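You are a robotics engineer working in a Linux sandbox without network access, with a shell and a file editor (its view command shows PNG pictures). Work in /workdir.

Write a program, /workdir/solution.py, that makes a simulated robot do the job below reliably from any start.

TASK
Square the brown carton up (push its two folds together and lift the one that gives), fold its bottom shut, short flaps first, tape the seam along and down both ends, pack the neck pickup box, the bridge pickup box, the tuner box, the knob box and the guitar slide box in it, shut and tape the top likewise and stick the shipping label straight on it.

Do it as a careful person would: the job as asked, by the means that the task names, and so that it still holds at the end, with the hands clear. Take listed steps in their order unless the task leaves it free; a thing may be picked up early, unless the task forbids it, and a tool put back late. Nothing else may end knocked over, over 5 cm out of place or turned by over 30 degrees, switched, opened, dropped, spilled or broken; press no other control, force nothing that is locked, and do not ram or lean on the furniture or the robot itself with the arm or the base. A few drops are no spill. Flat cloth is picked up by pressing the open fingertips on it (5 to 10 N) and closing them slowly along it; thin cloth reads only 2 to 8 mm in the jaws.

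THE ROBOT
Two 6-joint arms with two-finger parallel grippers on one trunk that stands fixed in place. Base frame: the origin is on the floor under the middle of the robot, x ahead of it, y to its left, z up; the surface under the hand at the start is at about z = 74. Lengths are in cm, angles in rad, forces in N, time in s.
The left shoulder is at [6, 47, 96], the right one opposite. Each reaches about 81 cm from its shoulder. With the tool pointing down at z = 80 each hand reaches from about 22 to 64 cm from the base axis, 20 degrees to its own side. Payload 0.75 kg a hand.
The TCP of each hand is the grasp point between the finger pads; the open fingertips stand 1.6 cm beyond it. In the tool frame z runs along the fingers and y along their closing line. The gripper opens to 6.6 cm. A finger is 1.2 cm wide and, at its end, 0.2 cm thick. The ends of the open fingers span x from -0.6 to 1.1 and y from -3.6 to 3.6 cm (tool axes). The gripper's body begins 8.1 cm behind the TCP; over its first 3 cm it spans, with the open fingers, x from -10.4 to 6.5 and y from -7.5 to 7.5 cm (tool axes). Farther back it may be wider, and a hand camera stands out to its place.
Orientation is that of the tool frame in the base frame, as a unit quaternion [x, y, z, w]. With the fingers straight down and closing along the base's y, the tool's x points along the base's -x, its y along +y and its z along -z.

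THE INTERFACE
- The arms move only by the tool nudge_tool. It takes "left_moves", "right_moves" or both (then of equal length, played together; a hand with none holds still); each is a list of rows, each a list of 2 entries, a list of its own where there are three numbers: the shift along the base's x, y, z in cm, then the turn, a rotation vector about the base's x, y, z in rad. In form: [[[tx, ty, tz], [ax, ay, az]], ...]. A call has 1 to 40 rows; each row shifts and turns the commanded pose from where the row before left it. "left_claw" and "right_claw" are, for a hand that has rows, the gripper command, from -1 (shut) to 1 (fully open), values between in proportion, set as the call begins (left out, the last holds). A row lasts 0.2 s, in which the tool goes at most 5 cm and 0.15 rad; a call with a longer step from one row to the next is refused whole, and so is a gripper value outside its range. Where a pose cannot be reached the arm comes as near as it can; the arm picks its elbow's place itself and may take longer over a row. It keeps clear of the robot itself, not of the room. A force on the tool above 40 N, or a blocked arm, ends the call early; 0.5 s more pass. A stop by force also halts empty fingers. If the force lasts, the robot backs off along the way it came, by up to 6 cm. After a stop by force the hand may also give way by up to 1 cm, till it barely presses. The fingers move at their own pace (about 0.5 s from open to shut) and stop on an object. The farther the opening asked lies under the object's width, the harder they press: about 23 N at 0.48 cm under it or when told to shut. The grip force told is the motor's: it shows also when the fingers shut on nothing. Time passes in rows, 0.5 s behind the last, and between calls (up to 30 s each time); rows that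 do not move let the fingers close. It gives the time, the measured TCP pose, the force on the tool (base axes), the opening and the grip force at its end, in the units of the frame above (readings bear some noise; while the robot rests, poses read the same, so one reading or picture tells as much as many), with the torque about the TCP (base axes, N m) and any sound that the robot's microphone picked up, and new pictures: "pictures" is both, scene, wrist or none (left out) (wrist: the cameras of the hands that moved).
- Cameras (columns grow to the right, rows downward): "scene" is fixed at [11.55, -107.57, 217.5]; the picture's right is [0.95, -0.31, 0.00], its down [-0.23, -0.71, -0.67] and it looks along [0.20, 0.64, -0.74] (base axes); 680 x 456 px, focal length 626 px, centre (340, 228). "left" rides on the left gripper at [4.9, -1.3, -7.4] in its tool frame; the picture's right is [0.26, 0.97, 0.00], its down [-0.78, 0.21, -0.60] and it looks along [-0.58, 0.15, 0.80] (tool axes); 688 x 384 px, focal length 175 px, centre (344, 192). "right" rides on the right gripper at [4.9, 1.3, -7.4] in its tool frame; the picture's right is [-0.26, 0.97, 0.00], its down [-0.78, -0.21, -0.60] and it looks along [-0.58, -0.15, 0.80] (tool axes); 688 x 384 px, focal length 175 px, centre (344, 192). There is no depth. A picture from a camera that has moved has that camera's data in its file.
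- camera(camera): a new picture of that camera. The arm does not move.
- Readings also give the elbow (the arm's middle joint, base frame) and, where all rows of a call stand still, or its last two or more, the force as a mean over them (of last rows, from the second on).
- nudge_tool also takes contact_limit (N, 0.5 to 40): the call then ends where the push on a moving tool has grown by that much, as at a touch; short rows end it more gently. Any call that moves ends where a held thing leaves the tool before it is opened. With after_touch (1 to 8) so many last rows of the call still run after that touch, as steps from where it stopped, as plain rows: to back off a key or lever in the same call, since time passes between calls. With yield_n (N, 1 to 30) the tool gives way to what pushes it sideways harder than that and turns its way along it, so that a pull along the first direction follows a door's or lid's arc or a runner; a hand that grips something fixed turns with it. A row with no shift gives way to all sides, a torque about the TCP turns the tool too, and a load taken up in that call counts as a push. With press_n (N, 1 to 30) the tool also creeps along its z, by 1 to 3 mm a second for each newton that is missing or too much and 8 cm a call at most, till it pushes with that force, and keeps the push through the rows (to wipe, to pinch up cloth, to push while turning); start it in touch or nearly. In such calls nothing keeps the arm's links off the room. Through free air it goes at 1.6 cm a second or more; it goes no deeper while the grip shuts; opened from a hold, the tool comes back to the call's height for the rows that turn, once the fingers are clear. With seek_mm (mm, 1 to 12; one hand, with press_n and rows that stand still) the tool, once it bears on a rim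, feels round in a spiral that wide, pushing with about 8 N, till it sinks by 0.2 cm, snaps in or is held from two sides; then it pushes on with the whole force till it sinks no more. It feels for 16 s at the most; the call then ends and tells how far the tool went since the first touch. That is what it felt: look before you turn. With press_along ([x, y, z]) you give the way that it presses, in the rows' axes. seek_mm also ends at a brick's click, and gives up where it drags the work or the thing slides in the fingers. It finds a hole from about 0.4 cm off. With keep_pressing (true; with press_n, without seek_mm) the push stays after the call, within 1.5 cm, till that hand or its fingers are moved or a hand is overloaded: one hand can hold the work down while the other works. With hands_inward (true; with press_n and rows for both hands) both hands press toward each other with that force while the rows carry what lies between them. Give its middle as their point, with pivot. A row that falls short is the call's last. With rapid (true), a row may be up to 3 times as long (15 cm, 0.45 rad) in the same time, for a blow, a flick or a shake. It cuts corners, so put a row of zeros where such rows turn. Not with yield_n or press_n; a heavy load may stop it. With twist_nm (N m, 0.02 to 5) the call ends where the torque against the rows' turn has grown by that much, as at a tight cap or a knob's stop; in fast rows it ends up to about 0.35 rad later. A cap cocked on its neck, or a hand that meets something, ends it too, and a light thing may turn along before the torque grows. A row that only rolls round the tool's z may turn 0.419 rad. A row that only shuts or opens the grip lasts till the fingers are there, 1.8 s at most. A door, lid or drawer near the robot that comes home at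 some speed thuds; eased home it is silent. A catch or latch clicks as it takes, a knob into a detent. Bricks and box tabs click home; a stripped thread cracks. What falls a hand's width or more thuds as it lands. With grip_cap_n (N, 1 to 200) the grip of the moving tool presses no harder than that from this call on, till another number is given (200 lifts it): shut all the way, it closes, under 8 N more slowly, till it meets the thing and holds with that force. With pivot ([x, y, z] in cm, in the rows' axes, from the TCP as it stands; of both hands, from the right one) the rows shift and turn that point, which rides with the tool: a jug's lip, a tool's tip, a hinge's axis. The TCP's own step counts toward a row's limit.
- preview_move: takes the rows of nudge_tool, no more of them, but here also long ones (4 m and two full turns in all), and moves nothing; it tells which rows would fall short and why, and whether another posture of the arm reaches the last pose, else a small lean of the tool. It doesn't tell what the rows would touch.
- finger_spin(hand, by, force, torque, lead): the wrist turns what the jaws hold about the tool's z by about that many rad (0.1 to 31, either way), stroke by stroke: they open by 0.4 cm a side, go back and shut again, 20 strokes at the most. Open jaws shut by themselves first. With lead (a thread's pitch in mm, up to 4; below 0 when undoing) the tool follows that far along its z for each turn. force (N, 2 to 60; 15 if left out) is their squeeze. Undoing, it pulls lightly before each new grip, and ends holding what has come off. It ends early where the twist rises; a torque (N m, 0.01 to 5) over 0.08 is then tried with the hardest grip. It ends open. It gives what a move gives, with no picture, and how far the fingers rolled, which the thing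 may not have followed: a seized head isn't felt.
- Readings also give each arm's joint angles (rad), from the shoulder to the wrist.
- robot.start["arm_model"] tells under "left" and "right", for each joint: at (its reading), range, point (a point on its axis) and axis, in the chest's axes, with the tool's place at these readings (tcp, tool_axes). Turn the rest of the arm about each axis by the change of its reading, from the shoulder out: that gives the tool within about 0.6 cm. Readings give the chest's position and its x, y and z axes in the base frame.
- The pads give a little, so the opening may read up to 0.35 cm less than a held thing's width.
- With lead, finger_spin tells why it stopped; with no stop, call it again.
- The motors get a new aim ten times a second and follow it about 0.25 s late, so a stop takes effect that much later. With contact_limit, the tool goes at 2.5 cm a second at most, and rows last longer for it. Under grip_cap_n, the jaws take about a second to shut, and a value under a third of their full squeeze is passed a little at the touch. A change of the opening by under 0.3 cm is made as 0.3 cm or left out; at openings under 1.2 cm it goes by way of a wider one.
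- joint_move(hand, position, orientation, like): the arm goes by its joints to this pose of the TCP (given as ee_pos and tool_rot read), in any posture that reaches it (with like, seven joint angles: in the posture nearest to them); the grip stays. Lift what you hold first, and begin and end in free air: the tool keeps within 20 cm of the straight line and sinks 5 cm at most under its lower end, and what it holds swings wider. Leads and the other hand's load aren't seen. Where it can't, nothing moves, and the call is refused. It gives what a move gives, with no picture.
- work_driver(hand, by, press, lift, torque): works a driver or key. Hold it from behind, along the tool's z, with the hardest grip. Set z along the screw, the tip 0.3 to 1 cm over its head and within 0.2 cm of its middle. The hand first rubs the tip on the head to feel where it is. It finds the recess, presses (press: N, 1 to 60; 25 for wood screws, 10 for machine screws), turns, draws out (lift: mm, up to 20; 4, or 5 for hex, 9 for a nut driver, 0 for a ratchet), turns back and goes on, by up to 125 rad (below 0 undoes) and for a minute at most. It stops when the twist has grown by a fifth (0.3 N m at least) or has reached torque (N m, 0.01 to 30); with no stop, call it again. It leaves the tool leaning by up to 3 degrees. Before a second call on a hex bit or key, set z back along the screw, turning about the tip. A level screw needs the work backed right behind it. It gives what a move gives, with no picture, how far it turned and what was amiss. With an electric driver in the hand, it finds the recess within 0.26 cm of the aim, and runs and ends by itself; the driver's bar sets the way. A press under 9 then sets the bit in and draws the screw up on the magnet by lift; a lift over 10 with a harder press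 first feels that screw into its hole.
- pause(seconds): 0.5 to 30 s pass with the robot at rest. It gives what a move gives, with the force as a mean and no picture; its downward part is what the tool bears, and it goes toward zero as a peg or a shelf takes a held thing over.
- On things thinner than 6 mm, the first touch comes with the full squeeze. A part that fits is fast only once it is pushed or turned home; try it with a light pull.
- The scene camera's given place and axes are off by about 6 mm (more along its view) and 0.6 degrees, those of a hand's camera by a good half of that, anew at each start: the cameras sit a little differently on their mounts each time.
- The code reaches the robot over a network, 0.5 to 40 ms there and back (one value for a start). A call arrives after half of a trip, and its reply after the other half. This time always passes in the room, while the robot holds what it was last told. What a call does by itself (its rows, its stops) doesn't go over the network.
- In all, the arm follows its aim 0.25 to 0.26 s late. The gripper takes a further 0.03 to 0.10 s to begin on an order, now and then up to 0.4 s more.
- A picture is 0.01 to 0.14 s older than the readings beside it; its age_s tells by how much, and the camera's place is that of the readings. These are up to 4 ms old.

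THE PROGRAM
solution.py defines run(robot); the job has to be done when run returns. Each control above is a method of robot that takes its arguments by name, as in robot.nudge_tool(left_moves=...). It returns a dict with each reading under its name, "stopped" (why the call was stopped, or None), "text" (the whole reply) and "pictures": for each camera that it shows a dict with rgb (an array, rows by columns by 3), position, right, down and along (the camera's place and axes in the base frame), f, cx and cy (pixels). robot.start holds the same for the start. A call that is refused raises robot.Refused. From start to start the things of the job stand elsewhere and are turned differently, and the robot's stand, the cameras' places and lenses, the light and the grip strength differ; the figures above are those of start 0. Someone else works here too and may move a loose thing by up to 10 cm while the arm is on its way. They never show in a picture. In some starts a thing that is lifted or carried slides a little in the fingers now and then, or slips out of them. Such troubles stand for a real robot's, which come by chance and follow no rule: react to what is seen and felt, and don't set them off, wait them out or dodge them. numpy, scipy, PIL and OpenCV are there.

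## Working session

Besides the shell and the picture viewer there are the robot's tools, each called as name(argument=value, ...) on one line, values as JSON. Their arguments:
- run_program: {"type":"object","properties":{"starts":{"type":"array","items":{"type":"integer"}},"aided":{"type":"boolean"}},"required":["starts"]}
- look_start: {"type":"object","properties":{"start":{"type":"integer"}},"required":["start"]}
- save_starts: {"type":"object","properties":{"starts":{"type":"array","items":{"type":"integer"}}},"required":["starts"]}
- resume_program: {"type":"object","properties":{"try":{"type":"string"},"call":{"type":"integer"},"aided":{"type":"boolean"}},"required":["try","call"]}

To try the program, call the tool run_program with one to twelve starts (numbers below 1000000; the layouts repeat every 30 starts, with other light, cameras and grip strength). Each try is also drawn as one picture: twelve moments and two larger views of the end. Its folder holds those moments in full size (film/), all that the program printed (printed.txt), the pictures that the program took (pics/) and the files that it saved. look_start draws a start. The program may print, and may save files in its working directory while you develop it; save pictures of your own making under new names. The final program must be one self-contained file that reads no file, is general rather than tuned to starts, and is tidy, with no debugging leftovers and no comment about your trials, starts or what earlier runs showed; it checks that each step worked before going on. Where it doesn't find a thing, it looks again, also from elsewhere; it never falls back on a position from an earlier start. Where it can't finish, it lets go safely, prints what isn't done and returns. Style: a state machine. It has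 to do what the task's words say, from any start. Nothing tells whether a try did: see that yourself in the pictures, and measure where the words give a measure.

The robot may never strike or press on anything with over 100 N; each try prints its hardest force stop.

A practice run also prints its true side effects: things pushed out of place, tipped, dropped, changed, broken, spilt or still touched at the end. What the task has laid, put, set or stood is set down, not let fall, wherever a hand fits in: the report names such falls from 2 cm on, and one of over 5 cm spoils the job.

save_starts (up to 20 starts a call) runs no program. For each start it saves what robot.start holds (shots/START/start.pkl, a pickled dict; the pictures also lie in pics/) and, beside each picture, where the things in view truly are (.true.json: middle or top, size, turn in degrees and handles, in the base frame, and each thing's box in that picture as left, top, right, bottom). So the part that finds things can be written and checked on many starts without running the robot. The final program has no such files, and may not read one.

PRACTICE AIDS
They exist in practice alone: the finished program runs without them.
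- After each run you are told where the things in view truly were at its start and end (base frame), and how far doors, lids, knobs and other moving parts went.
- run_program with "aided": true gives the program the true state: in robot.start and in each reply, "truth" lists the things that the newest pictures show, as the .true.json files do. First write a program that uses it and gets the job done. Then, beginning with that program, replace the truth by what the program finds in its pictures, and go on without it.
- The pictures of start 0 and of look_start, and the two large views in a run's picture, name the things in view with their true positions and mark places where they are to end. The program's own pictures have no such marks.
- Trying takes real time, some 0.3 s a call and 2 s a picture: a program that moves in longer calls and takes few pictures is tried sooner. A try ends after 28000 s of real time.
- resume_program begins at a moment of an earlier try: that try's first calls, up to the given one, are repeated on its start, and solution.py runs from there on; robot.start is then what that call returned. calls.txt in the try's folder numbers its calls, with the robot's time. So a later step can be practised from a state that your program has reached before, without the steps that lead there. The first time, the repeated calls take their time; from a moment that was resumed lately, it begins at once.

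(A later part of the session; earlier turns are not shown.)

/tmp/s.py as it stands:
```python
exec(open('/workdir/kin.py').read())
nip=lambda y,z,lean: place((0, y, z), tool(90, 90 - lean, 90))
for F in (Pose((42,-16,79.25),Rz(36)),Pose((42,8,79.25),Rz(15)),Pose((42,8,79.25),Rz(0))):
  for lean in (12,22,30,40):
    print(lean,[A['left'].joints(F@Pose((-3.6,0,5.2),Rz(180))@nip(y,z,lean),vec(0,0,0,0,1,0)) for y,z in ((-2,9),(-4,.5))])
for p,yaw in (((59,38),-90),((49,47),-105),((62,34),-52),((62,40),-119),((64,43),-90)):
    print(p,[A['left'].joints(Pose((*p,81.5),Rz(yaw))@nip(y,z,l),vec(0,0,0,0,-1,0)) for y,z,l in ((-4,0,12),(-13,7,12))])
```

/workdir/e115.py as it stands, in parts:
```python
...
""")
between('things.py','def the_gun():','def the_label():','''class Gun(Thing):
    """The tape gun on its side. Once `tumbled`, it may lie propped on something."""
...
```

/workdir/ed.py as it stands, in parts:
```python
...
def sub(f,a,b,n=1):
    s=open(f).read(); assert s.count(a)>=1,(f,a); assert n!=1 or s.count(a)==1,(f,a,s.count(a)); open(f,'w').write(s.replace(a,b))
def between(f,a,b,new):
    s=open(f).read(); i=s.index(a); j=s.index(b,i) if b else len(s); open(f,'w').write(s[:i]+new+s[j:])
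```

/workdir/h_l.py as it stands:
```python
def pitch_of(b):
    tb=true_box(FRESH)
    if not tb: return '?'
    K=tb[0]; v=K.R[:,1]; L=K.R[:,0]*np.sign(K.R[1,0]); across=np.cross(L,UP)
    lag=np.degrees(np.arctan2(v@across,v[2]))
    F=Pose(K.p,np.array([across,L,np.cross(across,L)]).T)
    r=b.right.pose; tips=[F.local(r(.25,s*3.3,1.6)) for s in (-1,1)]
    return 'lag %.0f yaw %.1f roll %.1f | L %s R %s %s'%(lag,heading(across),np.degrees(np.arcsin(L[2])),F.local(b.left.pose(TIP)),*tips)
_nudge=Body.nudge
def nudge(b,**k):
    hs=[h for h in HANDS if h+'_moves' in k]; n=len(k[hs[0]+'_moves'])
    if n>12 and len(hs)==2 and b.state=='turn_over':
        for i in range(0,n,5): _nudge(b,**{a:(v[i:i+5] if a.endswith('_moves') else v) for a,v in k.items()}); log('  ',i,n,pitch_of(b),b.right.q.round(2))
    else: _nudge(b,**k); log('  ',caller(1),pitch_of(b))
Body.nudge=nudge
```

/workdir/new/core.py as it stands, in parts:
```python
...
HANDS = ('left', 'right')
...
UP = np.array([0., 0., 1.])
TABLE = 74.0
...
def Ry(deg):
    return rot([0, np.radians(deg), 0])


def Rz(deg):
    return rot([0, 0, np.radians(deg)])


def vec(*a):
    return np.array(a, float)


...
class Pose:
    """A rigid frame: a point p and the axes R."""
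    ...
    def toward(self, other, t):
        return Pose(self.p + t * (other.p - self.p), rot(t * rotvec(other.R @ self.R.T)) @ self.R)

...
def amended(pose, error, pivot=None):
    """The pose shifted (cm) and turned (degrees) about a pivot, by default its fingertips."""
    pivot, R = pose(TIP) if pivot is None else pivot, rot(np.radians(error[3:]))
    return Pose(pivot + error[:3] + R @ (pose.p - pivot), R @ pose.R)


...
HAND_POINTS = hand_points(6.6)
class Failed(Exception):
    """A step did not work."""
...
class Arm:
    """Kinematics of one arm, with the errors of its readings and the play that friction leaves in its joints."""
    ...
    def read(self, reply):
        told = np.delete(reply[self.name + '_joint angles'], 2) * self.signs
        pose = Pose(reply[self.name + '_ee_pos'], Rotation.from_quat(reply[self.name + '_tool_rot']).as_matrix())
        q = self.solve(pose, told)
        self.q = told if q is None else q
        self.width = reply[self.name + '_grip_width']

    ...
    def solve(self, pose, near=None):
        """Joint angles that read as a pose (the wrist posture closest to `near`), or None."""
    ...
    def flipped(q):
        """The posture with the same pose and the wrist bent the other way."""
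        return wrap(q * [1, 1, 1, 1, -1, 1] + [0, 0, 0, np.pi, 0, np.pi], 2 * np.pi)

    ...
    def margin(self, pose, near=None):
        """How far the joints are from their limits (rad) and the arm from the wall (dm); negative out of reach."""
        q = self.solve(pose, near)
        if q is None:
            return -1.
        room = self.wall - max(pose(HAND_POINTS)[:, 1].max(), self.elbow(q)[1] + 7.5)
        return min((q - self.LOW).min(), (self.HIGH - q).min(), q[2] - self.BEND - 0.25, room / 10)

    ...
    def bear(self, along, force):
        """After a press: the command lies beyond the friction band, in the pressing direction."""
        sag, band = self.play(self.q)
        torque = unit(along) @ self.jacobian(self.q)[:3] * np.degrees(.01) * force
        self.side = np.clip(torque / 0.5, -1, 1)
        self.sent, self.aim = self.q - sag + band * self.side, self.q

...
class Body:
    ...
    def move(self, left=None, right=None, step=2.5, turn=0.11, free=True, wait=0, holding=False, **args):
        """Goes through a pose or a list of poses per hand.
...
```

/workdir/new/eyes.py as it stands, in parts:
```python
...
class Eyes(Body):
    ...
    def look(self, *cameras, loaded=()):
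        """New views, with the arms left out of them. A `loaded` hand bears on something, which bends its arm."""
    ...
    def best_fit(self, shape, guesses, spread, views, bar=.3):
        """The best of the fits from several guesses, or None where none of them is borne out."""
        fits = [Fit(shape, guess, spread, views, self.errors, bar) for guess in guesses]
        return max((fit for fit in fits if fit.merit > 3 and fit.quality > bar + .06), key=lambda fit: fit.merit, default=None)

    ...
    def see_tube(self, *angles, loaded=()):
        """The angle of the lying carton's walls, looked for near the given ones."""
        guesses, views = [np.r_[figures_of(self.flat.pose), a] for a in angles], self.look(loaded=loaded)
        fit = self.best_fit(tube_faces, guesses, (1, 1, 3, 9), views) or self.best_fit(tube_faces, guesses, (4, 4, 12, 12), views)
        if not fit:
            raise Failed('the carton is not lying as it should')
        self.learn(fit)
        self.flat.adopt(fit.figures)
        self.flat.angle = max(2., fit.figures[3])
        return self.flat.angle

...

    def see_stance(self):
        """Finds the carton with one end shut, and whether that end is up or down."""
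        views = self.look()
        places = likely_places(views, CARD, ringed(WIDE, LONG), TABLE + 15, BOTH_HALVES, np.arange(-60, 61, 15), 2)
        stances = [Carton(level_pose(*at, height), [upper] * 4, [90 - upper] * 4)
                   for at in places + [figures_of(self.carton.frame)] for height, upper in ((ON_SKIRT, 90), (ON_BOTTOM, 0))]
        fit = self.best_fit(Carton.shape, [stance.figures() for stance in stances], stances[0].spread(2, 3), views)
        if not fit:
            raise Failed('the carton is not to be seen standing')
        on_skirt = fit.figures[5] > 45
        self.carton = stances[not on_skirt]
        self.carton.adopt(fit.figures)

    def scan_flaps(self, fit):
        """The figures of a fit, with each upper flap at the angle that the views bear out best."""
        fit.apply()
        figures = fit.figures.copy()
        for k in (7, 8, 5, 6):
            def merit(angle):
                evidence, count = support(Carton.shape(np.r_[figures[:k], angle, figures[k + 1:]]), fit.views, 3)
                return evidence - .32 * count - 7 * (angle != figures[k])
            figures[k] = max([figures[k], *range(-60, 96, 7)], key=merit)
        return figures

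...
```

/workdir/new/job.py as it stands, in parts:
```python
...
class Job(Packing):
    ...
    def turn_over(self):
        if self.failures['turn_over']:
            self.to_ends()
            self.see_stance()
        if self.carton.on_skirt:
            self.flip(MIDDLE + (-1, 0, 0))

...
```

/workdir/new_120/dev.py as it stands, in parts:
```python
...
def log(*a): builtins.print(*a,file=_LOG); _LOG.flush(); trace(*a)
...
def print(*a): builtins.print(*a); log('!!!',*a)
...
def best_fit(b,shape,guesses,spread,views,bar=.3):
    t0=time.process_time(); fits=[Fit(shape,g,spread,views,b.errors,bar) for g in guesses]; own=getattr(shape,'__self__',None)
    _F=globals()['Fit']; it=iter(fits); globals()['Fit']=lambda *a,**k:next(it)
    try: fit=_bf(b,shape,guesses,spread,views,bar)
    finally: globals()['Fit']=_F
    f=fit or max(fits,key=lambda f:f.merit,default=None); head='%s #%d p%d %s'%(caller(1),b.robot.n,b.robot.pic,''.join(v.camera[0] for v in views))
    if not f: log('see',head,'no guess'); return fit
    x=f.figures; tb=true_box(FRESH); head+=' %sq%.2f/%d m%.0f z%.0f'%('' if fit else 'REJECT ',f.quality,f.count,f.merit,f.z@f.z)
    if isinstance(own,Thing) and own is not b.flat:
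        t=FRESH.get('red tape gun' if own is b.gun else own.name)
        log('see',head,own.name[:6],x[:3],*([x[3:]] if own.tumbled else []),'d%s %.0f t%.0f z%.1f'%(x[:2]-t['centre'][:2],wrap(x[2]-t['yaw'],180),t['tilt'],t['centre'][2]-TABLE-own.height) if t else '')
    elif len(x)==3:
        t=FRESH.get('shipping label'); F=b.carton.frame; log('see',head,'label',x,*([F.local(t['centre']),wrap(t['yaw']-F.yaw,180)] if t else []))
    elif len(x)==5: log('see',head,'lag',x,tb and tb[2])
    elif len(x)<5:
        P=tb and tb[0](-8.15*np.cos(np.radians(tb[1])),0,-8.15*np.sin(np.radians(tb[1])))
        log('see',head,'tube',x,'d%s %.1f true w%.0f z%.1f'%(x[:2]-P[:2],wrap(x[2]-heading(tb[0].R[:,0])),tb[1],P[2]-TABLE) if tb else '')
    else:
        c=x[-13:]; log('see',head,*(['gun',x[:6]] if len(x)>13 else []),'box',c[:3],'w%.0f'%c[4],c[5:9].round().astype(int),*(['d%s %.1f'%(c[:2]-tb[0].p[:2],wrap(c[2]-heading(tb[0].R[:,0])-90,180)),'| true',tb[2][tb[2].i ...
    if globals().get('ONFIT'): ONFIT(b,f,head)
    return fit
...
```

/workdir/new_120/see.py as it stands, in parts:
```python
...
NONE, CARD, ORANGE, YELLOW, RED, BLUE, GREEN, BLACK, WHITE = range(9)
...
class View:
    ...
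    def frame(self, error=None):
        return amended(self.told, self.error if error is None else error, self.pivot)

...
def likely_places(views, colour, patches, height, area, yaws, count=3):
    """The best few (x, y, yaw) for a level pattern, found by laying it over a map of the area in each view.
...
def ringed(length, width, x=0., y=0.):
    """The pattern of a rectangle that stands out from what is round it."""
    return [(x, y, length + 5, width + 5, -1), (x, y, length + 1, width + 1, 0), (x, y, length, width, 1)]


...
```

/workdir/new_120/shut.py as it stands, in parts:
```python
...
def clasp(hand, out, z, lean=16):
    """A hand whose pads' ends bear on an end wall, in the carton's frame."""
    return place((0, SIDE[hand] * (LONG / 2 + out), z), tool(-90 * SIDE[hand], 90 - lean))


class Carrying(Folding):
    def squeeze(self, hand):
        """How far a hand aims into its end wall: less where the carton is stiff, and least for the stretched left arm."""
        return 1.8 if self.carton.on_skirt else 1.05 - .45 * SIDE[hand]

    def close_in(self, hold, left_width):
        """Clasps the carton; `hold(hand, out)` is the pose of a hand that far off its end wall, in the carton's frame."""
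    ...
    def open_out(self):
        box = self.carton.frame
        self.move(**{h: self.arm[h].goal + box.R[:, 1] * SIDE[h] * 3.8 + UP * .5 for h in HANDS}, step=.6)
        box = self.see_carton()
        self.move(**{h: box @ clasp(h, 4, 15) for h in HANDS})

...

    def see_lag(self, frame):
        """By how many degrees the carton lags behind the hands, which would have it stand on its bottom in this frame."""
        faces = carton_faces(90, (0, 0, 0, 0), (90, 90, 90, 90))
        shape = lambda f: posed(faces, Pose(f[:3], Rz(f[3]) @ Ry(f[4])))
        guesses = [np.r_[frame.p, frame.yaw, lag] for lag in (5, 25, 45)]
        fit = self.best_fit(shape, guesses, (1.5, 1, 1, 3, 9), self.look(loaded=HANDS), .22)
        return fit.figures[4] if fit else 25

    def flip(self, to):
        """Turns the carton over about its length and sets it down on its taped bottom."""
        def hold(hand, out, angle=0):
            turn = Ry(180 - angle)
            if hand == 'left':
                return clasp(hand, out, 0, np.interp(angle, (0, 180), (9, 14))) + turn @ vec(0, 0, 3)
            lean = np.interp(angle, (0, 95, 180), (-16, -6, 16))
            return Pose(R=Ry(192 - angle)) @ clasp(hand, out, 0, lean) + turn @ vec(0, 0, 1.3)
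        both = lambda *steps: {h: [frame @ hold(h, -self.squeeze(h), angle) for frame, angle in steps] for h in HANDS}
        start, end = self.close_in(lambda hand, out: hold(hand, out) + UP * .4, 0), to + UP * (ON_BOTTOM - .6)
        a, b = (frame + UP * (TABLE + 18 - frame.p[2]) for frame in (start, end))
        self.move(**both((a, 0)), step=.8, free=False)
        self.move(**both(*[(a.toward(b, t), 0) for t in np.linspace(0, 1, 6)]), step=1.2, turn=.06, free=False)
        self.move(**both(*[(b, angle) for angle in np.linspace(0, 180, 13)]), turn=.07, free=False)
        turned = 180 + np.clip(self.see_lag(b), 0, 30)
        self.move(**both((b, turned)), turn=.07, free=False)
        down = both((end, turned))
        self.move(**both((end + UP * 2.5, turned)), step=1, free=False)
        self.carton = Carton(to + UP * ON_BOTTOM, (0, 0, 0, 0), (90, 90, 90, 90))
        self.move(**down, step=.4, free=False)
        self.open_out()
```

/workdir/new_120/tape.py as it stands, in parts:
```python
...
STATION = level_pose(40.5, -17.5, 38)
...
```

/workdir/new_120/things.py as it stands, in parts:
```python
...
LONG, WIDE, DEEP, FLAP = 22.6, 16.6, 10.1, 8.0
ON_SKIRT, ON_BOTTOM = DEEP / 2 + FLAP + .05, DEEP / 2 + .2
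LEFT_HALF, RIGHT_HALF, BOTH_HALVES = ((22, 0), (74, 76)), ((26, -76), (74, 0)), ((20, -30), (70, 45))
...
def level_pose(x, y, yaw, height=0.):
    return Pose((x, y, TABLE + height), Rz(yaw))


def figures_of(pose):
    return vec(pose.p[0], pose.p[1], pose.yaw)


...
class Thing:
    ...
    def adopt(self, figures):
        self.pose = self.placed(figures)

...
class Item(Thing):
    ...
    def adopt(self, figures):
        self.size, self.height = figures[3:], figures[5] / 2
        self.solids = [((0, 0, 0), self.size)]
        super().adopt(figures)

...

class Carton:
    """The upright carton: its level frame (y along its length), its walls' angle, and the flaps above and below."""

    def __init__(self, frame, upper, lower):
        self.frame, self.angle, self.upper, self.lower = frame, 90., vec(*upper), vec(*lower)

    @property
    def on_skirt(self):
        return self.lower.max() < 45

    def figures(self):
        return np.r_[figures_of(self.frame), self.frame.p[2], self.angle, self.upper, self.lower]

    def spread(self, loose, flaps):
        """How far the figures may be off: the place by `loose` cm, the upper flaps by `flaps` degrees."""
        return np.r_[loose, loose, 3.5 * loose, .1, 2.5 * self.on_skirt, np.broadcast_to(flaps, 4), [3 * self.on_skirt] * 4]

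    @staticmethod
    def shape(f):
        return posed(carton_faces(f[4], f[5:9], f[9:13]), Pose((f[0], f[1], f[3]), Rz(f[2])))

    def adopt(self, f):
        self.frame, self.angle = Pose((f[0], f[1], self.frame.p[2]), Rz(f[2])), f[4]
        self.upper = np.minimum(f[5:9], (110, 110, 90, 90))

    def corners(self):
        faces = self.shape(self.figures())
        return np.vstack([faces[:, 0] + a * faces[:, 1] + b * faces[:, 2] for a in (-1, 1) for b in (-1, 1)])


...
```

resume_program(try="117_start76", call=269, aided=true)

```text
start 76: the program ran to its end; ended at 469 s after 26 calls; force stops 0; side effects: ship carton right is still touched; ship carton left is still touched; picture: runs/134_start76/film.png
truly, at the start (base frame, cm): brown carton middle [38.3, 13.3, 74.2], turned -68.0 degrees; neck pickup box middle [47.1, 32.4, 75.8], turned -16.0 degrees; brown carton inside top [34.2, 11.6, 82.3], turned -68.0 degrees; bridge pickup box middle [64.8, 9.1, 75.8], turned -76.0 degrees; tuner box middle [36.2, 52.9, 75.7], turned 89.0 degrees; knob box middle [63.1, 32.8, 75.3], turned -141.0 degrees; guitar slide box middle [51.8, -40.9, 75.5], turned 28.0 degrees; shipping label middle [48.8, 47.1, 81.5], turned -105.0 degrees; brown carton back bottom flap middle [35.8, -5.0, 75.1], turned to 0.0 degrees (shut 90.0, open 0.0); brown carton front bottom flap middle [29.9, 9.9, 74.2], turned to 0.0 degrees (shut 90.0, open 0.0); brown carton left bottom flap middle [29.1, 12.8, 74.8], turned to 0.0 degrees (shut 90.0, open 0.0); brown carton back wall middle [44.3, -1.6, 75.1], turned to 178.0 degrees (shut 90.0, open 0.0); brown carton left wall middle [37.2, 16.1, 74.8], turned to 2.0 degrees (shut 90.0, open 0.0); brown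 carton back top flap middle [52.8, 1.8, 75.1], turned to 0.0 degrees (shut 90.0, open 0.0); brown carton front top flap middle [46.8, 16.7, 74.2], turned to 0.0 degrees (shut 90.0, open 0.0); brown carton left top flap middle [45.3, 19.3, 74.8], turned to 0.0 degrees (shut 90.0, open 0.0)
truly, at the end (base frame, cm): brown carton middle [49.9, -0.3, 96.1], turned -87.0 degrees; bridge pickup box middle [35.6, 37.2, 75.8], turned -17.0 degrees; tuner box middle [36.2, 52.9, 75.7], turned 89.0 degrees; knob box middle [63.1, 32.8, 75.3], turned -141.0 degrees; guitar slide box middle [51.8, -40.9, 75.5], turned 28.0 degrees; shipping label middle [48.8, 47.1, 81.5], turned -105.0 degrees; brown carton right wall middle [43.6, -12.1, 92.3], turned to 89.8 degrees (shut 90.0, open 0.0); brown carton left wall middle [42.3, 10.2, 91.2], turned to 89.9 degrees (shut 90.0, open 0.0); brown carton left top flap middle [37.6, 10.3, 98.6], turned to 0.0 degrees (shut 90.0, open 0.0); brown carton right top flap middle [39.0, -12.0, 99.7], turned to -0.0 degrees (shut 90.0, open 0.0); brown carton right bottom flap middle [45.9, -8.1, 88.2], turned to 89.8 degrees (shut 90.0, open 0.0); brown carton left bottom flap middle [45.0, 6.1, 87.5], turned to 89.8 degrees (shut 90.0, open 0.0); brown carton front bottom flap middle [49.1, -0.7, 89.7], turned to 90.1 degrees (shut 90.0, open 0.0); brown carton back bottom flap middle [42.2, -1.3, 85.3], turned to 90.0 degrees (shut 90.0, open 0.0); brown carton back wall middle [36.0, -1.6, 87.4], turned to 90.2 degrees (shut 90.0, open 0.0); brown carton front top flap middle [44.9, -0.2, 103.8], turned to 1.3 degrees (shut 90.0, open 0.0)
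truly, parts that move: brown carton back bottom flap turns from 90 (shut) to 0 (open) degrees: 0 at the start, 0 to 90.3 on the way, 90 at the end; brown carton front bottom flap turns from 90 (shut) to 0 (open) degrees: 0 at the start, 0 to 90.2 on the way, 90.1 at the end; brown carton left bottom flap turns from 90 (shut) to 0 (open) degrees: 0 at the start, 0 to 90 on the way, 89.8 at the end; brown carton back wall turns from 90 (shut) to 0 (open) degrees: 178 at the start, 90.1 to 178 on the way, 90.2 at the end; brown carton left wall turns from 90 (shut) to 0 (open) degrees: 2 at the start, 2 to 89.9 on the way, 89.9 at the end; brown carton back top flap turns from 90 (shut) to 0 (open) degrees: 0 at the start, 0 to 0 on the way, 0 at the end; brown carton front top flap turns from 90 (shut) to 0 (open) degrees: 0 at the start, 0 to 1.3 on the way, 1.3 at the end; brown carton left top flap turns from 90 (shut) to 0 (open) degrees: 0 at the start, 0 to 0 on the way, 0 at the end
END turn_over {}
```

```bash
cd /workdir; for r in runs/134_*; do tail -18 $r/log.txt | cut -c1-98; done; cat lean.py | head -30
```

```text
   close_in:1613 lag 180 yaw 40.6 roll -0.0 | L [ 0.2 11.6 -2.7] R [ -3.2 -12.   -0.2] [  3.2 -11.
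   turn_over:2053 lag 179 yaw 42.1 roll -4.5 | L [ 0.4 11.6 -2.6] R [ -3.2 -11.9  -0.2] [  3.2 -11
   0 21 lag 179 yaw 35.5 roll -4.1 | L [ 0.4 11.7 -2.6] R [ -3.2 -11.8  -0.2] [  3.3 -11.8  -1.6] 
   5 21 lag 178 yaw 23.8 roll -2.9 | L [ 0.4 11.7 -2.6] R [ -3.1 -12.   -0.2] [  3.3 -11.8  -1.5] 
   10 21 lag 178 yaw 15.6 roll -1.9 | L [ 0.5 11.7 -2.6] R [ -3.1 -11.9  -0.1] [  3.4 -11.8  -1.5]
   15 21 lag 178 yaw 6.9 roll 0.1 | L [ 0.4 11.8 -2.6] R [ -3.  -11.7   0. ] [  3.4 -11.7  -1.5] [
   20 21 lag 177 yaw 5.3 roll 0.2 | L [ 0.5 11.8 -2.7] R [ -3.  -11.7  -0. ] [  3.4 -11.7  -1.5] [
   0 40 lag 162 yaw 5.6 roll -0.5 | L [ 1.  11.8 -2.4] R [ -3.  -11.6  -0.8] [  3.6 -11.6  -0.6] [
   5 40 lag 144 yaw 5.2 roll -1.7 | L [ 1.6 11.8 -2. ] R [ -2.6 -11.5  -1.8] [  3.6 -11.5   0.6] [
   10 40 lag 125 yaw 4.4 roll -2.5 | L [ 2.  11.9 -1.4] R [ -1.9 -11.4  -2.6] [  3.2 -11.4   1.6] 
   15 40 lag 106 yaw 3.3 roll -2.7 | L [ 2.1 11.9 -0.7] R [ -1.  -11.4  -3.1] [  2.4 -11.4   2.6] 
   20 40 lag 88 yaw 1.2 roll -2.0 | L [ 2.  11.9 -0. ] R [ -0.  -11.4  -3.2] [  1.4 -11.4   3.2] [
   25 40 lag 70 yaw -0.1 roll -1.1 | L [ 1.7 11.9  0.6] R [  1.  -11.4  -3.1] [  0.4 -11.5   3.5] 
   30 40 lag 51 yaw -0.2 roll -1.2 | L [ 1.3 11.9  1. ] R [  1.9 -11.4  -2.6] [ -0.7 -11.8   3.4] 
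   35 40 lag 33 yaw 0.4 roll -1.0 | L [ 0.7 11.9  1.3] R [  2.6 -11.5  -1.9] [ -1.8 -11.9   3. ] [
   turn_over:2053 lag -2 yaw 2.5 roll -1.8 | L [-0.3 11.9  1.4] R [  3.3 -11.6  -0.1] [ -3.1 -11.9
   turn_over:2053 lag -32 yaw 3.4 roll -2.8 | L [-1.2 11.9  1. ] R [  2.9 -11.5   1.5] [ -3.4 -11.
END turn_over 468.9 cpu 1 {}
import numpy as np,os
os.makedirs('/tmp/x',exist_ok=True); os.chdir('/tmp/x')
N={'MOCK':True}; exec(''.join(open('/workdir/new/%s.py'%f).read() for f in 'core see things eyes handle square shut tape pack job'.split()),N); globals().update(N)
np.set_printoptions(precision=2,suppress=True,linewidth=200)
arm=Arm('right')
if __name__=='__main__':
  for h in (ON_SKIRT,ON_BOTTOM):
    F=STATION+UP*h
    for droop in (0,12):
      g=Pose((-4.7,-1.78,-.5),tool(0,38+droop*0,180))
      g=Pose(g.p,Rz(droop)@g.R)
      for y,z,L in [(-13.5,.3,-52),(0,6.4,0)]+[(13.5,z,L) for z in (4.3,-1) for L in (58,66,74,82)]:
        p=F@upright_gun(y,z,L)@g; q=arm.solve(p); w=p.p-20*p.R[:,2]
        print('h%.0f d%d'%(h,droop),(y,z,L),'tcp',p.p.round(0),'wrist',w.round(0),'%.1f'%np.linalg.norm(w-arm.shoulder),q,'%.2f'%arm.margin(p))
```

```bash
cd /workdir && cat > e135.py <<'E'
from ed import *
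between('things.py','class Carton:','    @property\n    def on_skirt','''class Carton:
    """The squared carton: its level frame (y along its length), its walls' angle, the flaps above and below, and its tilt."""

    def __init__(self, frame, upper, lower, tilt=0.):
        self.frame, self.angle, self.upper, self.lower, self.tilt = frame, 90., vec(*upper), vec(*lower), tilt

''')
sub('things.py',"self.angle, self.upper, self.lower]\n","self.angle, self.upper, self.lower, self.tilt]\n")
sub('things.py',"""        return np.r_[loose, loose, 3.5 * loose, .1, 2.5 * self.on_skirt, np.broadcast_to(flaps, 4), [3 * self.on_skirt] * 4]""",
"""        return np.r_[loose, loose, 3.5 * loose, .1, 2.5 * self.on_skirt, np.broadcast_to(flaps, 4), [3 * self.on_skirt] * 4, 0]""")
sub('things.py',"Pose((f[0], f[1], f[3]), Rz(f[2])))","Pose((f[0], f[1], f[3]), Rz(f[2]) @ Ry(f[13])))")
between('eyes.py','    def see_stance(self):','    def scan_flaps','''    def see_stance(self):
        """Finds the carton with one end shut, and whether that end is up, down or towards the robot."""
        views = self.look()
        places = likely_places(views, CARD, ringed(WIDE, LONG), TABLE + 15, BOTH_HALVES, np.arange(-60, 61, 15), 2)
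        stances = [Carton(level_pose(*at, height), [upper] * 4, [90 - upper] * 4, tilt)
                   for at in places + [figures_of(self.carton.frame)]
                   for height, upper, tilt in ((ON_SKIRT, 90, 0), (ON_BOTTOM, 0, 0), (WIDE / 2, 0, 90))]
        fit = self.best_fit(Carton.shape, [stance.figures() for stance in stances], stances[0].spread(2, 3), views)
        if not fit:
            raise Failed('the carton is not to be seen')
        self.carton = min(stances, key=lambda stance: abs(stance.frame.p[2] - fit.figures[3]))
        self.carton.adopt(fit.figures)

''')
sub('shut.py',"return 1.8 if self.carton.on_skirt else","return 1.8 if self.carton.on_skirt or self.carton.tilt else")
s=open('shut.py').read(); i=s.index('    def see_lag(')
s=s[:i]+'''    def see_lag(self, frame):
        """By how many degrees the carton lags behind the hands, which would have it stand on its bottom in this frame."""
        guesses = [Carton(frame, (0, 0, 0, 0), (90, 90, 90, 90), lag).figures() for lag in (0, 20, 45, 70)]
        fit = self.best_fit(Carton.shape, guesses, np.r_[1.5, 1, 3, 1, np.zeros(9), 9], self.look(loaded=HANDS), .22)
        if not fit:
            return None
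        return fit.figures[-1]

    def flip(self, to):
        """Turns the carton about its length and sets it down on its taped bottom.

        The left fingertips are the pivot. The right hand is set askew against its arm's give, so that both fingers bear.
        """
        def hold(hand, out, angle):
            turn = Ry(180 - angle)
            if hand == 'left':
                return clasp(hand, out, -1, np.interp(angle, (0, 180), (9, 20))) + turn @ vec(0, 0, 2.4)
            square = Pose(R=Ry(192 - angle)) @ clasp(hand, out, 0, np.interp(angle, (0, 95, 180), (-16, -6, 16)))
            return amended(square, np.r_[turn @ vec(0, 0, 1.3), 0, 0, 6.5])
        both = lambda *steps: {h: [frame @ hold(h, -self.squeeze(h), angle) for frame, angle in steps] for h in HANDS}
        first, high = (0, .4) if self.carton.on_skirt else (90, 2)
        start, end = self.close_in(lambda hand, out: hold(hand, out, first) + UP * high, 0), to + UP * (ON_BOTTOM - .6)
        a, b = (frame + UP * (TABLE + 18 - frame.p[2]) for frame in (start, end))
        self.move(**both((a, first)), step=.8, free=False)
        self.move(**both(*[(a.toward(b, t), first) for t in np.linspace(0, 1, 6)]), step=1.2, turn=.06, free=False)
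        self.move(**both(*[(b, angle) for angle in range(first, 181, 15)]), turn=.07, free=False)
        lag = self.see_lag(b)
        turned = 180 + np.clip(lag or 0, 0, 30)
        self.move(**both((b, turned)), turn=.07, free=False)
        self.move(**both((end + UP * 2.5, turned)), step=1, free=False)
        down = both((end, turned))
        self.carton = Carton(to + UP * ON_BOTTOM, (0, 0, 0, 0), (90, 90, 90, 90))
        self.move(**down, step=.4, free=False)
        if lag is None or lag > 35:
            raise Failed('the carton was not seen to turn with the hands')
        self.open_out()
'''
s=s.replace('''        if not fit:
            return None
        return fit.figures[-1]
''','''        return fit.figures[-1] if fit else None
''')
open('shut.py','w').write(s)
sub('job.py',"        if self.carton.on_skirt:\n            self.flip","        if self.carton.on_skirt or self.carton.tilt:\n            self.flip")
sub('dev.py',"c=x[-13:]; log('see',head,*(['gun',x[:6]] if len(x)>13 else []),'box',c[:3],'w%.0f'%c[4],","c=x[-14:]; log('see',head,*(['gun',x[:6]] if len(x)>14 else []),'box',c[:3],'w%.0f'%c[4]+(' TILT %.0f'%c[13] if c[13] else ''),")
E
python3 e135.py; cat > q2.py <<'E'
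from lean import *
def hold(hand, out, angle):
    turn = Ry(180 - angle)
    if hand == 'left':
        return clasp(hand, out, -1, np.interp(angle, (0, 180), (9, 20))) + turn @ vec(0, 0, 2.4)
    square = Pose(R=Ry(192 - angle)) @ clasp(hand, out, 0, np.interp(angle, (0, 95, 180), (-16, -6, 16)))
    return amended(square, np.r_[turn @ vec(0, 0, 1.3), 0, 0, 6.5])
st=STATION+UP*(ON_SKIRT+.4); b=level_pose(41,0,0)+UP*18; end=level_pose(41,0,0)+UP*(ON_BOTTOM); ly=level_pose(38.8,0,7)+UP*(8.3+2)
for h in HANDS:
  A=Arm(h)
  for F,n,angles in ((st,'st',(0,)),(st+UP*7,'st7',(0,)),(b,'b',(0,45,90,135,180,210)),(end,'end',(180,210)),(ly,'ly',(90,)),(ly+UP*7,'ly7',(90,))):
    for a in angles:
      for out in ((2.5,-1.8) if n[0] in 'sl' else (-1.8,)):
        P=F@hold(h,out,a); q=A.solve(P); q=q if h=='right' else A.flipped(q); pts=P(HAND_POINTS); print(h,n,a,out,q,'margin %.2f low %.1f'%(A.margin(P,q),pts[:,2].min()-74))
E
python3 q2.py
```

```text
left st 0 2.5 [-1.23  0.74  1.9  -0.4  -0.95  0.19] margin 0.48 low 4.9
left st 0 -1.8 [-1.2   0.81  1.72 -0.4  -0.83  0.23] margin 0.41 low 4.9
left st7 0 2.5 [-1.23  0.55  1.94 -0.46 -0.8   0.28] margin 0.67 low 11.9
left st7 0 -1.8 [-1.2   0.64  1.75 -0.46 -0.71  0.31] margin 0.59 low 11.9
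left b 0 -1.8 [-0.43  0.61  1.95  1.29 -1.2  -0.57] margin 0.61 low 9.4
left b 45 -1.8 [-0.42  0.59  1.88  1.36 -1.15 -0.66] margin 0.63 low 10.6
left b 90 -1.8 [-0.42  0.54  1.85  1.44 -1.1  -0.77] margin 0.68 low 12.9
left b 135 -1.8 [-0.43  0.47  1.87  1.5  -1.05 -0.85] margin 0.76 low 15.1
left b 180 -1.8 [-0.46  0.39  1.92  1.53 -1.   -0.89] margin 0.83 low 16.3
left b 210 -1.8 [-0.47  0.38  1.97  1.5  -0.99 -0.86] margin 0.84 low 16.0
left end 180 -1.8 [-0.46  0.73  1.9   1.34 -1.05 -0.53] margin 0.49 low 3.6
left end 210 -1.8 [-0.47  0.72  1.95  1.31 -1.05 -0.49] margin 0.50 low 3.3
left ly 90 2.5 [-0.38  0.62  2.14  1.19 -1.16 -0.36] margin 0.60 low 5.2
left ly 90 -1.8 [-0.49  0.65  2.05  1.11 -1.09 -0.4 ] margin 0.57 low 5.2
left ly7 90 2.5 [-0.38  0.4   2.17  1.28 -1.09 -0.56] margin 0.74 low 12.2
left ly7 90 -1.8 [-0.49  0.45  2.08  1.2  -1.02 -0.59] margin 0.78 low 12.2
right st 0 2.5 [0.08 1.2  0.69 0.98 2.14 1.18] margin 0.02 low 4.3
right st 0 -1.8 [0.14 1.08 0.93 0.97 2.02 1.1 ] margin 0.14 low 4.3
right st7 0 2.5 [0.08 1.08 0.7  1.05 2.2  1.3 ] margin -0.01 low 11.3
right st7 0 -1.8 [0.14 0.96 0.94 1.02 2.09 1.21] margin 0.11 low 11.3
right b 0 -1.8 [0.41 0.58 1.8  1.55 1.21 1.02] margin 0.65 low 8.8
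right b 45 -1.8 [0.42 0.57 1.91 1.8  1.19 0.07] margin 0.65 low 8.5
right b 90 -1.8 [ 0.41  0.63  1.89  1.9   1.32 -0.78] margin 0.60 low 10.3
right b 135 -1.8 [ 0.39  0.65  1.75  1.7   1.4  -1.42] margin 0.57 low 11.8
right b 180 -1.8 [ 0.42  0.51  1.79  1.52  1.21 -2.04] margin 0.71 low 15.0
right b 210 -1.8 [ 0.45  0.43  1.95  1.69  1.09 -2.68] margin 0.37 low 14.7
right end 180 -1.8 [ 0.42  0.83  1.75  1.63  1.21 -2.33] margin 0.39 low 2.3
right end 210 -1.8 [ 0.45  0.78  1.9   1.84  1.15 -3.01] margin 0.05 low 1.9
right ly 90 2.5 [ 0.3   0.85  1.8   1.72  1.47 -0.88] margin 0.37 low 2.6
right ly 90 -1.8 [ 0.4   0.87  1.76  1.81  1.41 -0.86] margin 0.35 low 2.6
right ly7 90 2.5 [ 0.3   0.66  1.86  1.7   1.45 -0.75] margin 0.57 low 9.6
right ly7 90 -1.8 [ 0.4   0.68  1.82  1.78  1.38 -0.73] margin 0.55 low 9.6
```

```bash
cd /workdir && python3 - <<'E'
from ed import *
sub('shut.py',"0, 0, 6.5])","0, 0, 6.5 * (out < 0)])")
E
cat > h_g.py <<'E'
_am=amended; JOB=[]
def SETUP(b): JOB.append(b)
def amended(pose,error,pivot=None):
    if error[5]==6.5 and not JOB[0].failures['turn_over']: error=np.r_[error[:5],-1.]
    return _am(pose,error,pivot)
E
cat h_l.py h_g.py multi.py > h_x.py; X=h_x.py ./b.sh pack_boxes 3
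```

```text
(no output)
```

resume_program(try="125_start110", call=278, aided=true)

```text
start 110: the program ran to its end; ended at 577 s after 74 calls; force stops 0; side effects: none; picture: runs/135_start110/film.png
truly, at the start (base frame, cm): neck pickup box middle [61.3, 25.1, 75.8], turned 71.0 degrees; brown carton inside top [39.3, 19.0, 82.3], turned -90.0 degrees; bridge pickup box middle [41.0, 36.4, 75.8], turned -109.0 degrees; tuner box middle [43.0, 59.7, 75.7], turned 71.0 degrees; knob box middle [35.0, 47.9, 75.3], turned 54.0 degrees; shipping label middle [54.3, 43.0, 81.5], turned -90.0 degrees; brown carton back bottom flap middle [34.7, 3.0, 75.1], turned to 0.0 degrees (shut 90.0, open 0.0); brown carton back wall middle [43.8, 3.0, 75.1], turned to 178.0 degrees (shut 90.0, open 0.0); brown carton front bottom flap middle [34.7, 19.0, 74.2], turned to 0.0 degrees (shut 90.0, open 0.0); brown carton left bottom flap middle [35.1, 22.0, 74.8], turned to 0.0 degrees (shut 90.0, open 0.0); brown carton back top flap middle [52.9, 3.0, 75.1], turned to 0.0 degrees (shut 90.0, open 0.0); brown carton left wall middle [43.8, 22.0, 74.8], turned to 2.0 degrees (shut 90.0, open 0.0); red tape gun middle [46.2, -19.3, 76.9], turned 5.0 degrees; brown carton front top flap middle [52.9, 19.0, 74.2], turned to 0.0 degrees (shut 90.0, open 0.0); brown carton left top flap middle [52.5, 22.0, 74.8], turned to 0.0 degrees (shut 90.0, open 0.0); label feeder middle [56.9, 43.0, 77.7], turned -90.0 degrees
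truly, at the end (base frame, cm): brown carton middle [49.9, -0.5, 79.2], turned -91.0 degrees; neck pickup box middle [61.3, 25.1, 75.8], turned 71.0 degrees; brown carton inside top [41.7, -0.3, 74.8], turned -91.0 degrees; bridge pickup box middle [41.0, 36.4, 75.8], turned -108.0 degrees; tuner box middle [43.0, 59.7, 75.7], turned 71.0 degrees; knob box middle [35.0, 47.9, 75.3], turned 54.0 degrees; guitar slide box middle [44.0, -37.3, 75.5], turned -134.0 degrees; shipping label middle [54.3, 43.0, 81.5], turned -90.0 degrees; brown carton left top flap middle [42.0, 13.3, 87.2], turned to -36.8 degrees (shut 90.0, open 0.0); label feeder middle [56.9, 43.0, 77.7], turned -90.0 degrees; red tape gun middle [52.0, -64.6, 76.9], turned -53.0 degrees; brown carton left wall middle [41.9, 10.9, 79.2], turned to 89.7 degrees (shut 90.0, open 0.0); brown carton back top flap middle [30.6, -0.1, 87.1], turned to -46.2 degrees (shut 90.0, open 0.0); brown carton left bottom flap middle [41.9, 6.8, 74.5], turned to 89.7 degrees (shut 90.0, open 0.0); brown carton front top flap middle [52.9, -0.5, 87.0], turned to -48.7 degrees (shut 90.0, open 0.0); brown carton back wall middle [33.5, -0.2, 79.2], turned to 90.3 degrees (shut 90.0, open 0.0)
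truly, parts that move: brown carton back bottom flap turns from 90 (shut) to 0 (open) degrees: 0 at the start, 0 to 90.3 on the way, 90 at the end; brown carton back wall turns from 90 (shut) to 0 (open) degrees: 178 at the start, 90.3 to 178 on the way, 90.3 at the end; brown carton front bottom flap turns from 90 (shut) to 0 (open) degrees: 0 at the start, 0 to 90.2 on the way, 90 at the end; brown carton left bottom flap turns from 90 (shut) to 0 (open) degrees: 0 at the start, 0 to 90 on the way, 89.7 at the end; brown carton back top flap turns from 90 (shut) to 0 (open) degrees: 0 at the start, -93.3 to 0.3 on the way, -46.2 at the end; brown carton left wall turns from 90 (shut) to 0 (open) degrees: 2 at the start, 2 to 89.7 on the way, 89.7 at the end; brown carton front top flap turns from 90 (shut) to 0 (open) degrees: 0 at the start, -97.7 to 0.9 on the way, -48.7 at the end; brown carton left top flap turns from 90 (shut) to 0 (open) degrees: 0 at the start, -76.4 to 0 on the way, -36.8 at the end
turn_over: the carton was not seen to turn with the hands
END pack_boxes {'turn_over': 1}
```

```bash
cd /workdir; grep -v "^   [0-9]* 21" runs/135_start110/log.txt | cut -c1-150
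```

```text
===== turn_over call 85 t 460.8 cpu 0
   close_in:1609 lag -180 yaw 35.8 roll 0.1 | L [-3.5 13.2  3.8] R [  3.3 -19.7  15.4] [ -3.3 -19.7  15.4]
   close_in:1609 lag -180 yaw 35.8 roll 0.1 | L [ 0.5 14.   4.5] R [  3.3 -19.7  15.4] [ -3.3 -19.7  15.4]
   close_in:1609 lag -180 yaw 35.8 roll -0.0 | L [ 0.5 14.2  4.3] R [ -3.5 -13.4   6.5] [  3.  -13.4   5.1]
   close_in:1610 lag -180 yaw 35.8 roll -0.0 | L [ 0.2 14.3 -3. ] R [ -3.4 -13.3  -0.3] [  3.  -13.5  -1.7]
see close_in:1611 #93 p5 lrs q0.68/485 m71 z8 box [ 40.6 -17.4  35.2] w89 [93 91 89 90] d[-0.1  0.3] -0.6 | true t0 w90 [90 90 90 90] z0.0
   close_in:1612 lag -180 yaw 35.8 roll -0.0 | L [ 0.5 13.1 -3. ] R [ -3.2 -12.3  -0.3] [  3.3 -12.4  -1.7]
   close_in:1612 lag -180 yaw 35.8 roll -0.0 | L [-0.  13.  -3.1] R [ -3.2 -12.3  -0.3] [  3.3 -12.4  -1.7]
   close_in:1612 lag -180 yaw 35.8 roll -0.0 | L [ 0.4 13.1 -2.9] R [ -3.2 -12.3  -0.3] [  3.3 -12.4  -1.7]
   close_in:1612 lag -180 yaw 35.8 roll -0.0 | L [ 0.2 13.1 -3.1] R [ -3.2 -12.3  -0.3] [  3.3 -12.4  -1.7]
   close_in:1613 lag -180 yaw 34.2 roll -0.1 | L [ 0.3 11.8 -3.4] R [ -3.2 -11.2  -0.3] [  3.3 -11.7  -1.5]
   flip:1655 lag -180 yaw 33.1 roll -5.5 | L [ 0.3 11.8 -3.3] R [ -3.2 -11.2  -0.2] [  3.3 -11.3  -1.5]
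   0 40 lag -177 yaw 0.3 roll 2.9 | L [ 0.5 11.5 -3.6] R [ -3.4 -11.4  -0.2] [  3.2 -11.8   0.2] [0.4 0.5 2.  1.7 1.1 0.6]
   5 40 lag -178 yaw -0.0 roll 6.5 | L [ 0.5 11.5 -3.5] R [ -3.2 -11.4  -0.2] [  2.8 -11.4   2.3] [0.4 0.5 2.  1.9 1.1 0.2]
   10 40 lag 164 yaw 3.0 roll 6.9 | L [ 1.4 11.4 -3.4] R [ -3.2 -11.4  -1. ] [  1.8 -11.4   3.3] [ 0.4  0.5  2.   1.9  1.1 -0.2]
   15 40 lag 145 yaw 6.2 roll 5.4 | L [ 2.3 11.4 -2.9] R [ -2.9 -11.3  -1.9] [  0.5 -11.3   3.8] [ 0.4  0.6  2.   2.   1.2 -0.6]
   20 40 lag 127 yaw 8.5 roll 3.0 | L [ 2.9 11.5 -2.2] R [ -2.3 -11.3  -2.5] [ -0.9 -11.2   3.9] [ 0.4  0.6  2.   2.   1.2 -0.9]
   25 40 lag 119 yaw 6.8 roll 1.7 | L [ 3.  11.5 -1.8] R [ -0.7 -11.5  -2.6] [ -1.4 -11.1   4. ] [ 0.4  0.6  2.   1.9  1.3 -1.2]
   30 40 lag 110 yaw 0.2 roll -1.6 | L [-0.1 11.6  0.5] R [  0.7 -11.1  -2.1] [ -2.1 -11.    3.9] [ 0.4  0.6  1.9  1.8  1.3 -1.4]
   35 40 lag 91 yaw 1.8 roll -4.8 | L [ 0.  11.6  2. ] R [  1.2 -11.1  -1.6] [ -3.4 -11.    3.1] [ 0.4  0.6  1.9  1.7  1.3 -1.7]
   flip:1657 lag 57 yaw -1.8 roll -5.9 | L [-2.5 11.7  2.4] R [  1.6 -11.2  -0.4] [ -4.8 -11.1   0.9]
see see_lag:1637 #116 p8 lrs q0.57/530 m67 z17 box [44.2  0.1  1.3] w90 TILT 58 [0 0 0 0] d[-0.5  0.7] 3.0 | true t33 w90 [0 -0 ? ?] z-0.1
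   flip:1660 lag 31 yaw -3.3 roll -1.5 | L [-3.7 11.6  0.4] R [  1.2 -11.3   0.9] [ -5.1 -11.3  -1.2]
   flip:1661 lag 29 yaw -4.1 roll -0.1 | L [-3.8 11.7 -0.7] R [  1.2 -11.3   0.4] [ -5.2 -11.4  -1.3]
   flip:1664 lag 16 yaw -4.3 roll -0.0 | L [-3.5 11.7 -1.9] R [  1.5 -11.3  -1. ] [ -4.9 -11.4  -2.4]
   at failure p11 [44.3 -0.3 81.2] y-4.3 t16 w90 [0 -0 ? ?] ['turn_over:2058', 'flip:1666']
!!! turn_over: the carton was not seen to turn with the hands
   withdraw:1954 lag 16 yaw -4.0 roll 0.0 | L [-3.4 11.7 -1.9] R [  1.5 -11.4  -1. ] [ -5.  -11.4  -2.4]
   withdraw:1955 lag -0 yaw -2.8 roll 0.0 | L [-2.9 13.4  2.1] R [  2.1 -12.9   2.7] [ -4.4 -12.9   1.5]
   leave_carton:1963 lag 0 yaw -2.8 roll -0.0 | L [-3.2 21.8  5.1] R [  2.  -12.9   2.7] [ -4.5 -12.9   1.5]
   leave_carton:1963 lag -0 yaw -2.8 roll 0.0 | L [-3.3 21.8  5.1] R [  1.7 -21.5   5.2] [ -4.8 -21.5   4. ]
   rest:1061 lag -0 yaw -2.7 roll 0.0 | L [17.  34.6 24.5] R [  1.6 -21.4   5.2] [ -4.9 -21.4   4. ]
   rest:1061 lag -0 yaw -2.7 roll 0.0 | L [-7.7 36.2 22.6] R [  1.6 -21.4   5.2] [ -4.9 -21.4   4. ]
   rest:1062 lag -0 yaw -2.7 roll 0.0 | L [-7.7 36.5 22.8] R [  1.6 -21.4   5.3] [ -4.9 -21.5   4. ]
   rest:1062 lag -0 yaw -2.9 roll 0.0 | L [-7.8 36.5 22.8] R [-15.1 -66.4  15.6] [-11.1 -61.1  15.6]
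===== turn_over call 131 t 532.8 cpu 2
   0 22 lag -0 yaw -2.9 roll 0.0 | L [-7.1 33.2 21.3] R [ -8.1 -62.3  15.7] [ -6.4 -55.9  16. ] [-0.5 -0.4  2.3  0.1  0.9 -0.3]
   5 22 lag -0 yaw -2.9 roll 0.0 | L [-6.  29.  19.8] R [ -0.5 -53.3  15.7] [ -2.2 -47.   16.4] [-0.3 -0.3  2.2  0.3  0.9 -0.7]
   10 22 lag -0 yaw -2.9 roll 0.1 | L [-4.5 24.1 18. ] R [  5.1 -38.7  15.7] [ -0.  -34.7  16.6] [ 0.  -0.1  2.1  0.5  0.9 -1.1]
   15 22 lag -0 yaw -2.8 roll 0.0 | L [-2.4 20.3 16.4] R [  3.8 -21.9  15.7] [ -2.8 -21.5  16. ] [ 0.3  0.1  1.9  0.8  1.  -1.6]
   20 22 lag -0 yaw -2.8 roll 0.0 | L [-1.9 19.6 16.2] R [  3.2 -18.4  15.7] [ -3.4 -18.8  15.8] [ 0.4  0.2  1.9  0.8  1.  -1.7]
see see_stance:1132 #139 p14 lrs q0.62/587 m71 z12 box [41.8 -0.6 -2.6] w90 [1 1 2 1] d[-0.2  0.1] 0.3 | true t0 w90 [0 -0 0 1] z0.0
===== open_top call 139 t 540.0 cpu 3
   splay_shorts:1556 lag -0 yaw -2.9 roll 0.1 | L [-2.  13.5 16.6] R [  3.3 -18.3  15.8] [ -3.3 -18.7  15.9]
   splay_shorts:1556 lag -0 yaw -2.9 roll 0.1 | L [-1.9 13.5 16.6] R [ -1.5 -16.7  16.8] [ -1.6 -10.1  16.6]
see splay_shorts:1557 #144 p17 lrs q0.62/660 m84 z6 box [42.  -0.4 -3.4] w90 [0 0 2 0] d[-0.   0.2] -0.5 | true t0 w90 [0 -0 0 1] z-0.0
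   splay_shorts:1558 lag -0 yaw -2.9 roll 0.1 | L [-1.6  9.4 10.3] R [ -1.8 -12.2  10.6] [-1.7 -5.6 10.5]
   splay_shorts:1559 lag 0 yaw -3.2 roll 0.0 | L [-1.7 17.   6.1] R [ -1.6 -20.    6.1] [ -1.6 -13.4   6.1]
   splay_shorts:1560 lag 0 yaw -3.3 roll 0.1 | L [-1.4 13.1 15.3] R [ -1.2 -15.8  15.5] [-1.2 -9.2 15.5]
see splay_shorts:1561 #150 p20 lrs q0.64/752 m103 z5 box [41.9 -0.5 -3.7] w90 [-40 -39   1   0] d[0.1 0.2] -0.4 | true t0 w90 [-37 -37 0 1] z0.1
   splay_longs:1572 lag 0 yaw -3.3 roll 0.0 | L [-6.   0.3 10.9] R [ 9.2 -0.7 10.9] [ 2.8  1.  11. ]
   splay_longs:1572 lag 0 yaw -3.3 roll 0.0 | L [-5.9  0.3 10.8] R [ 9.4 -0.8 10.7] [ 3.   1.  10.8]
   splay_longs:1572 lag 0 yaw -3.3 roll 0.0 | L [-6.   0.3 10.9] R [ 9.3 -0.8 11.2] [ 3.   1.  11.2]
   splay_longs:1573 lag -0 yaw -1.3 roll -0.0 | L [-13.3   0.6   5.5] R [17.9 -2.7  4.7] [11.6 -0.7  4.6]
   splay_longs:1574 lag 0 yaw -1.2 roll 0.0 | L [-11.3   0.3  17.2] R [15.1 -2.4 17.3] [ 8.8 -0.5 17.3]
see splay_longs:1575 #158 p23 lrs q0.70/666 m107 z5 box [41.6 -0.4 -1.2] w90 [-38 -36 -48 -49] d[-0.1 -0. ] -0.0 | true t0 w90 [-37 -37 -46 -49] z0.0
see splay_longs:1575 #158 p23 lrs q0.70/657 m105 z4 box [41.6 -0.4 -1.2] w90 [-37 -36 -48 -50] d[-0.1 -0. ] 0.0 | true t0 w90 [-37 -37 -46 -49] z0.0
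   rest:1062 lag 0 yaw -1.2 roll 0.1 | L [-6.5 36.3 23.1] R [-16.6 -66.3  16.4] [-12.4 -61.2  16.3]
===== pack_boxes call 159 t 577.1 cpu 5
END pack_boxes 577.1 cpu 5 {'turn_over': 1}
```

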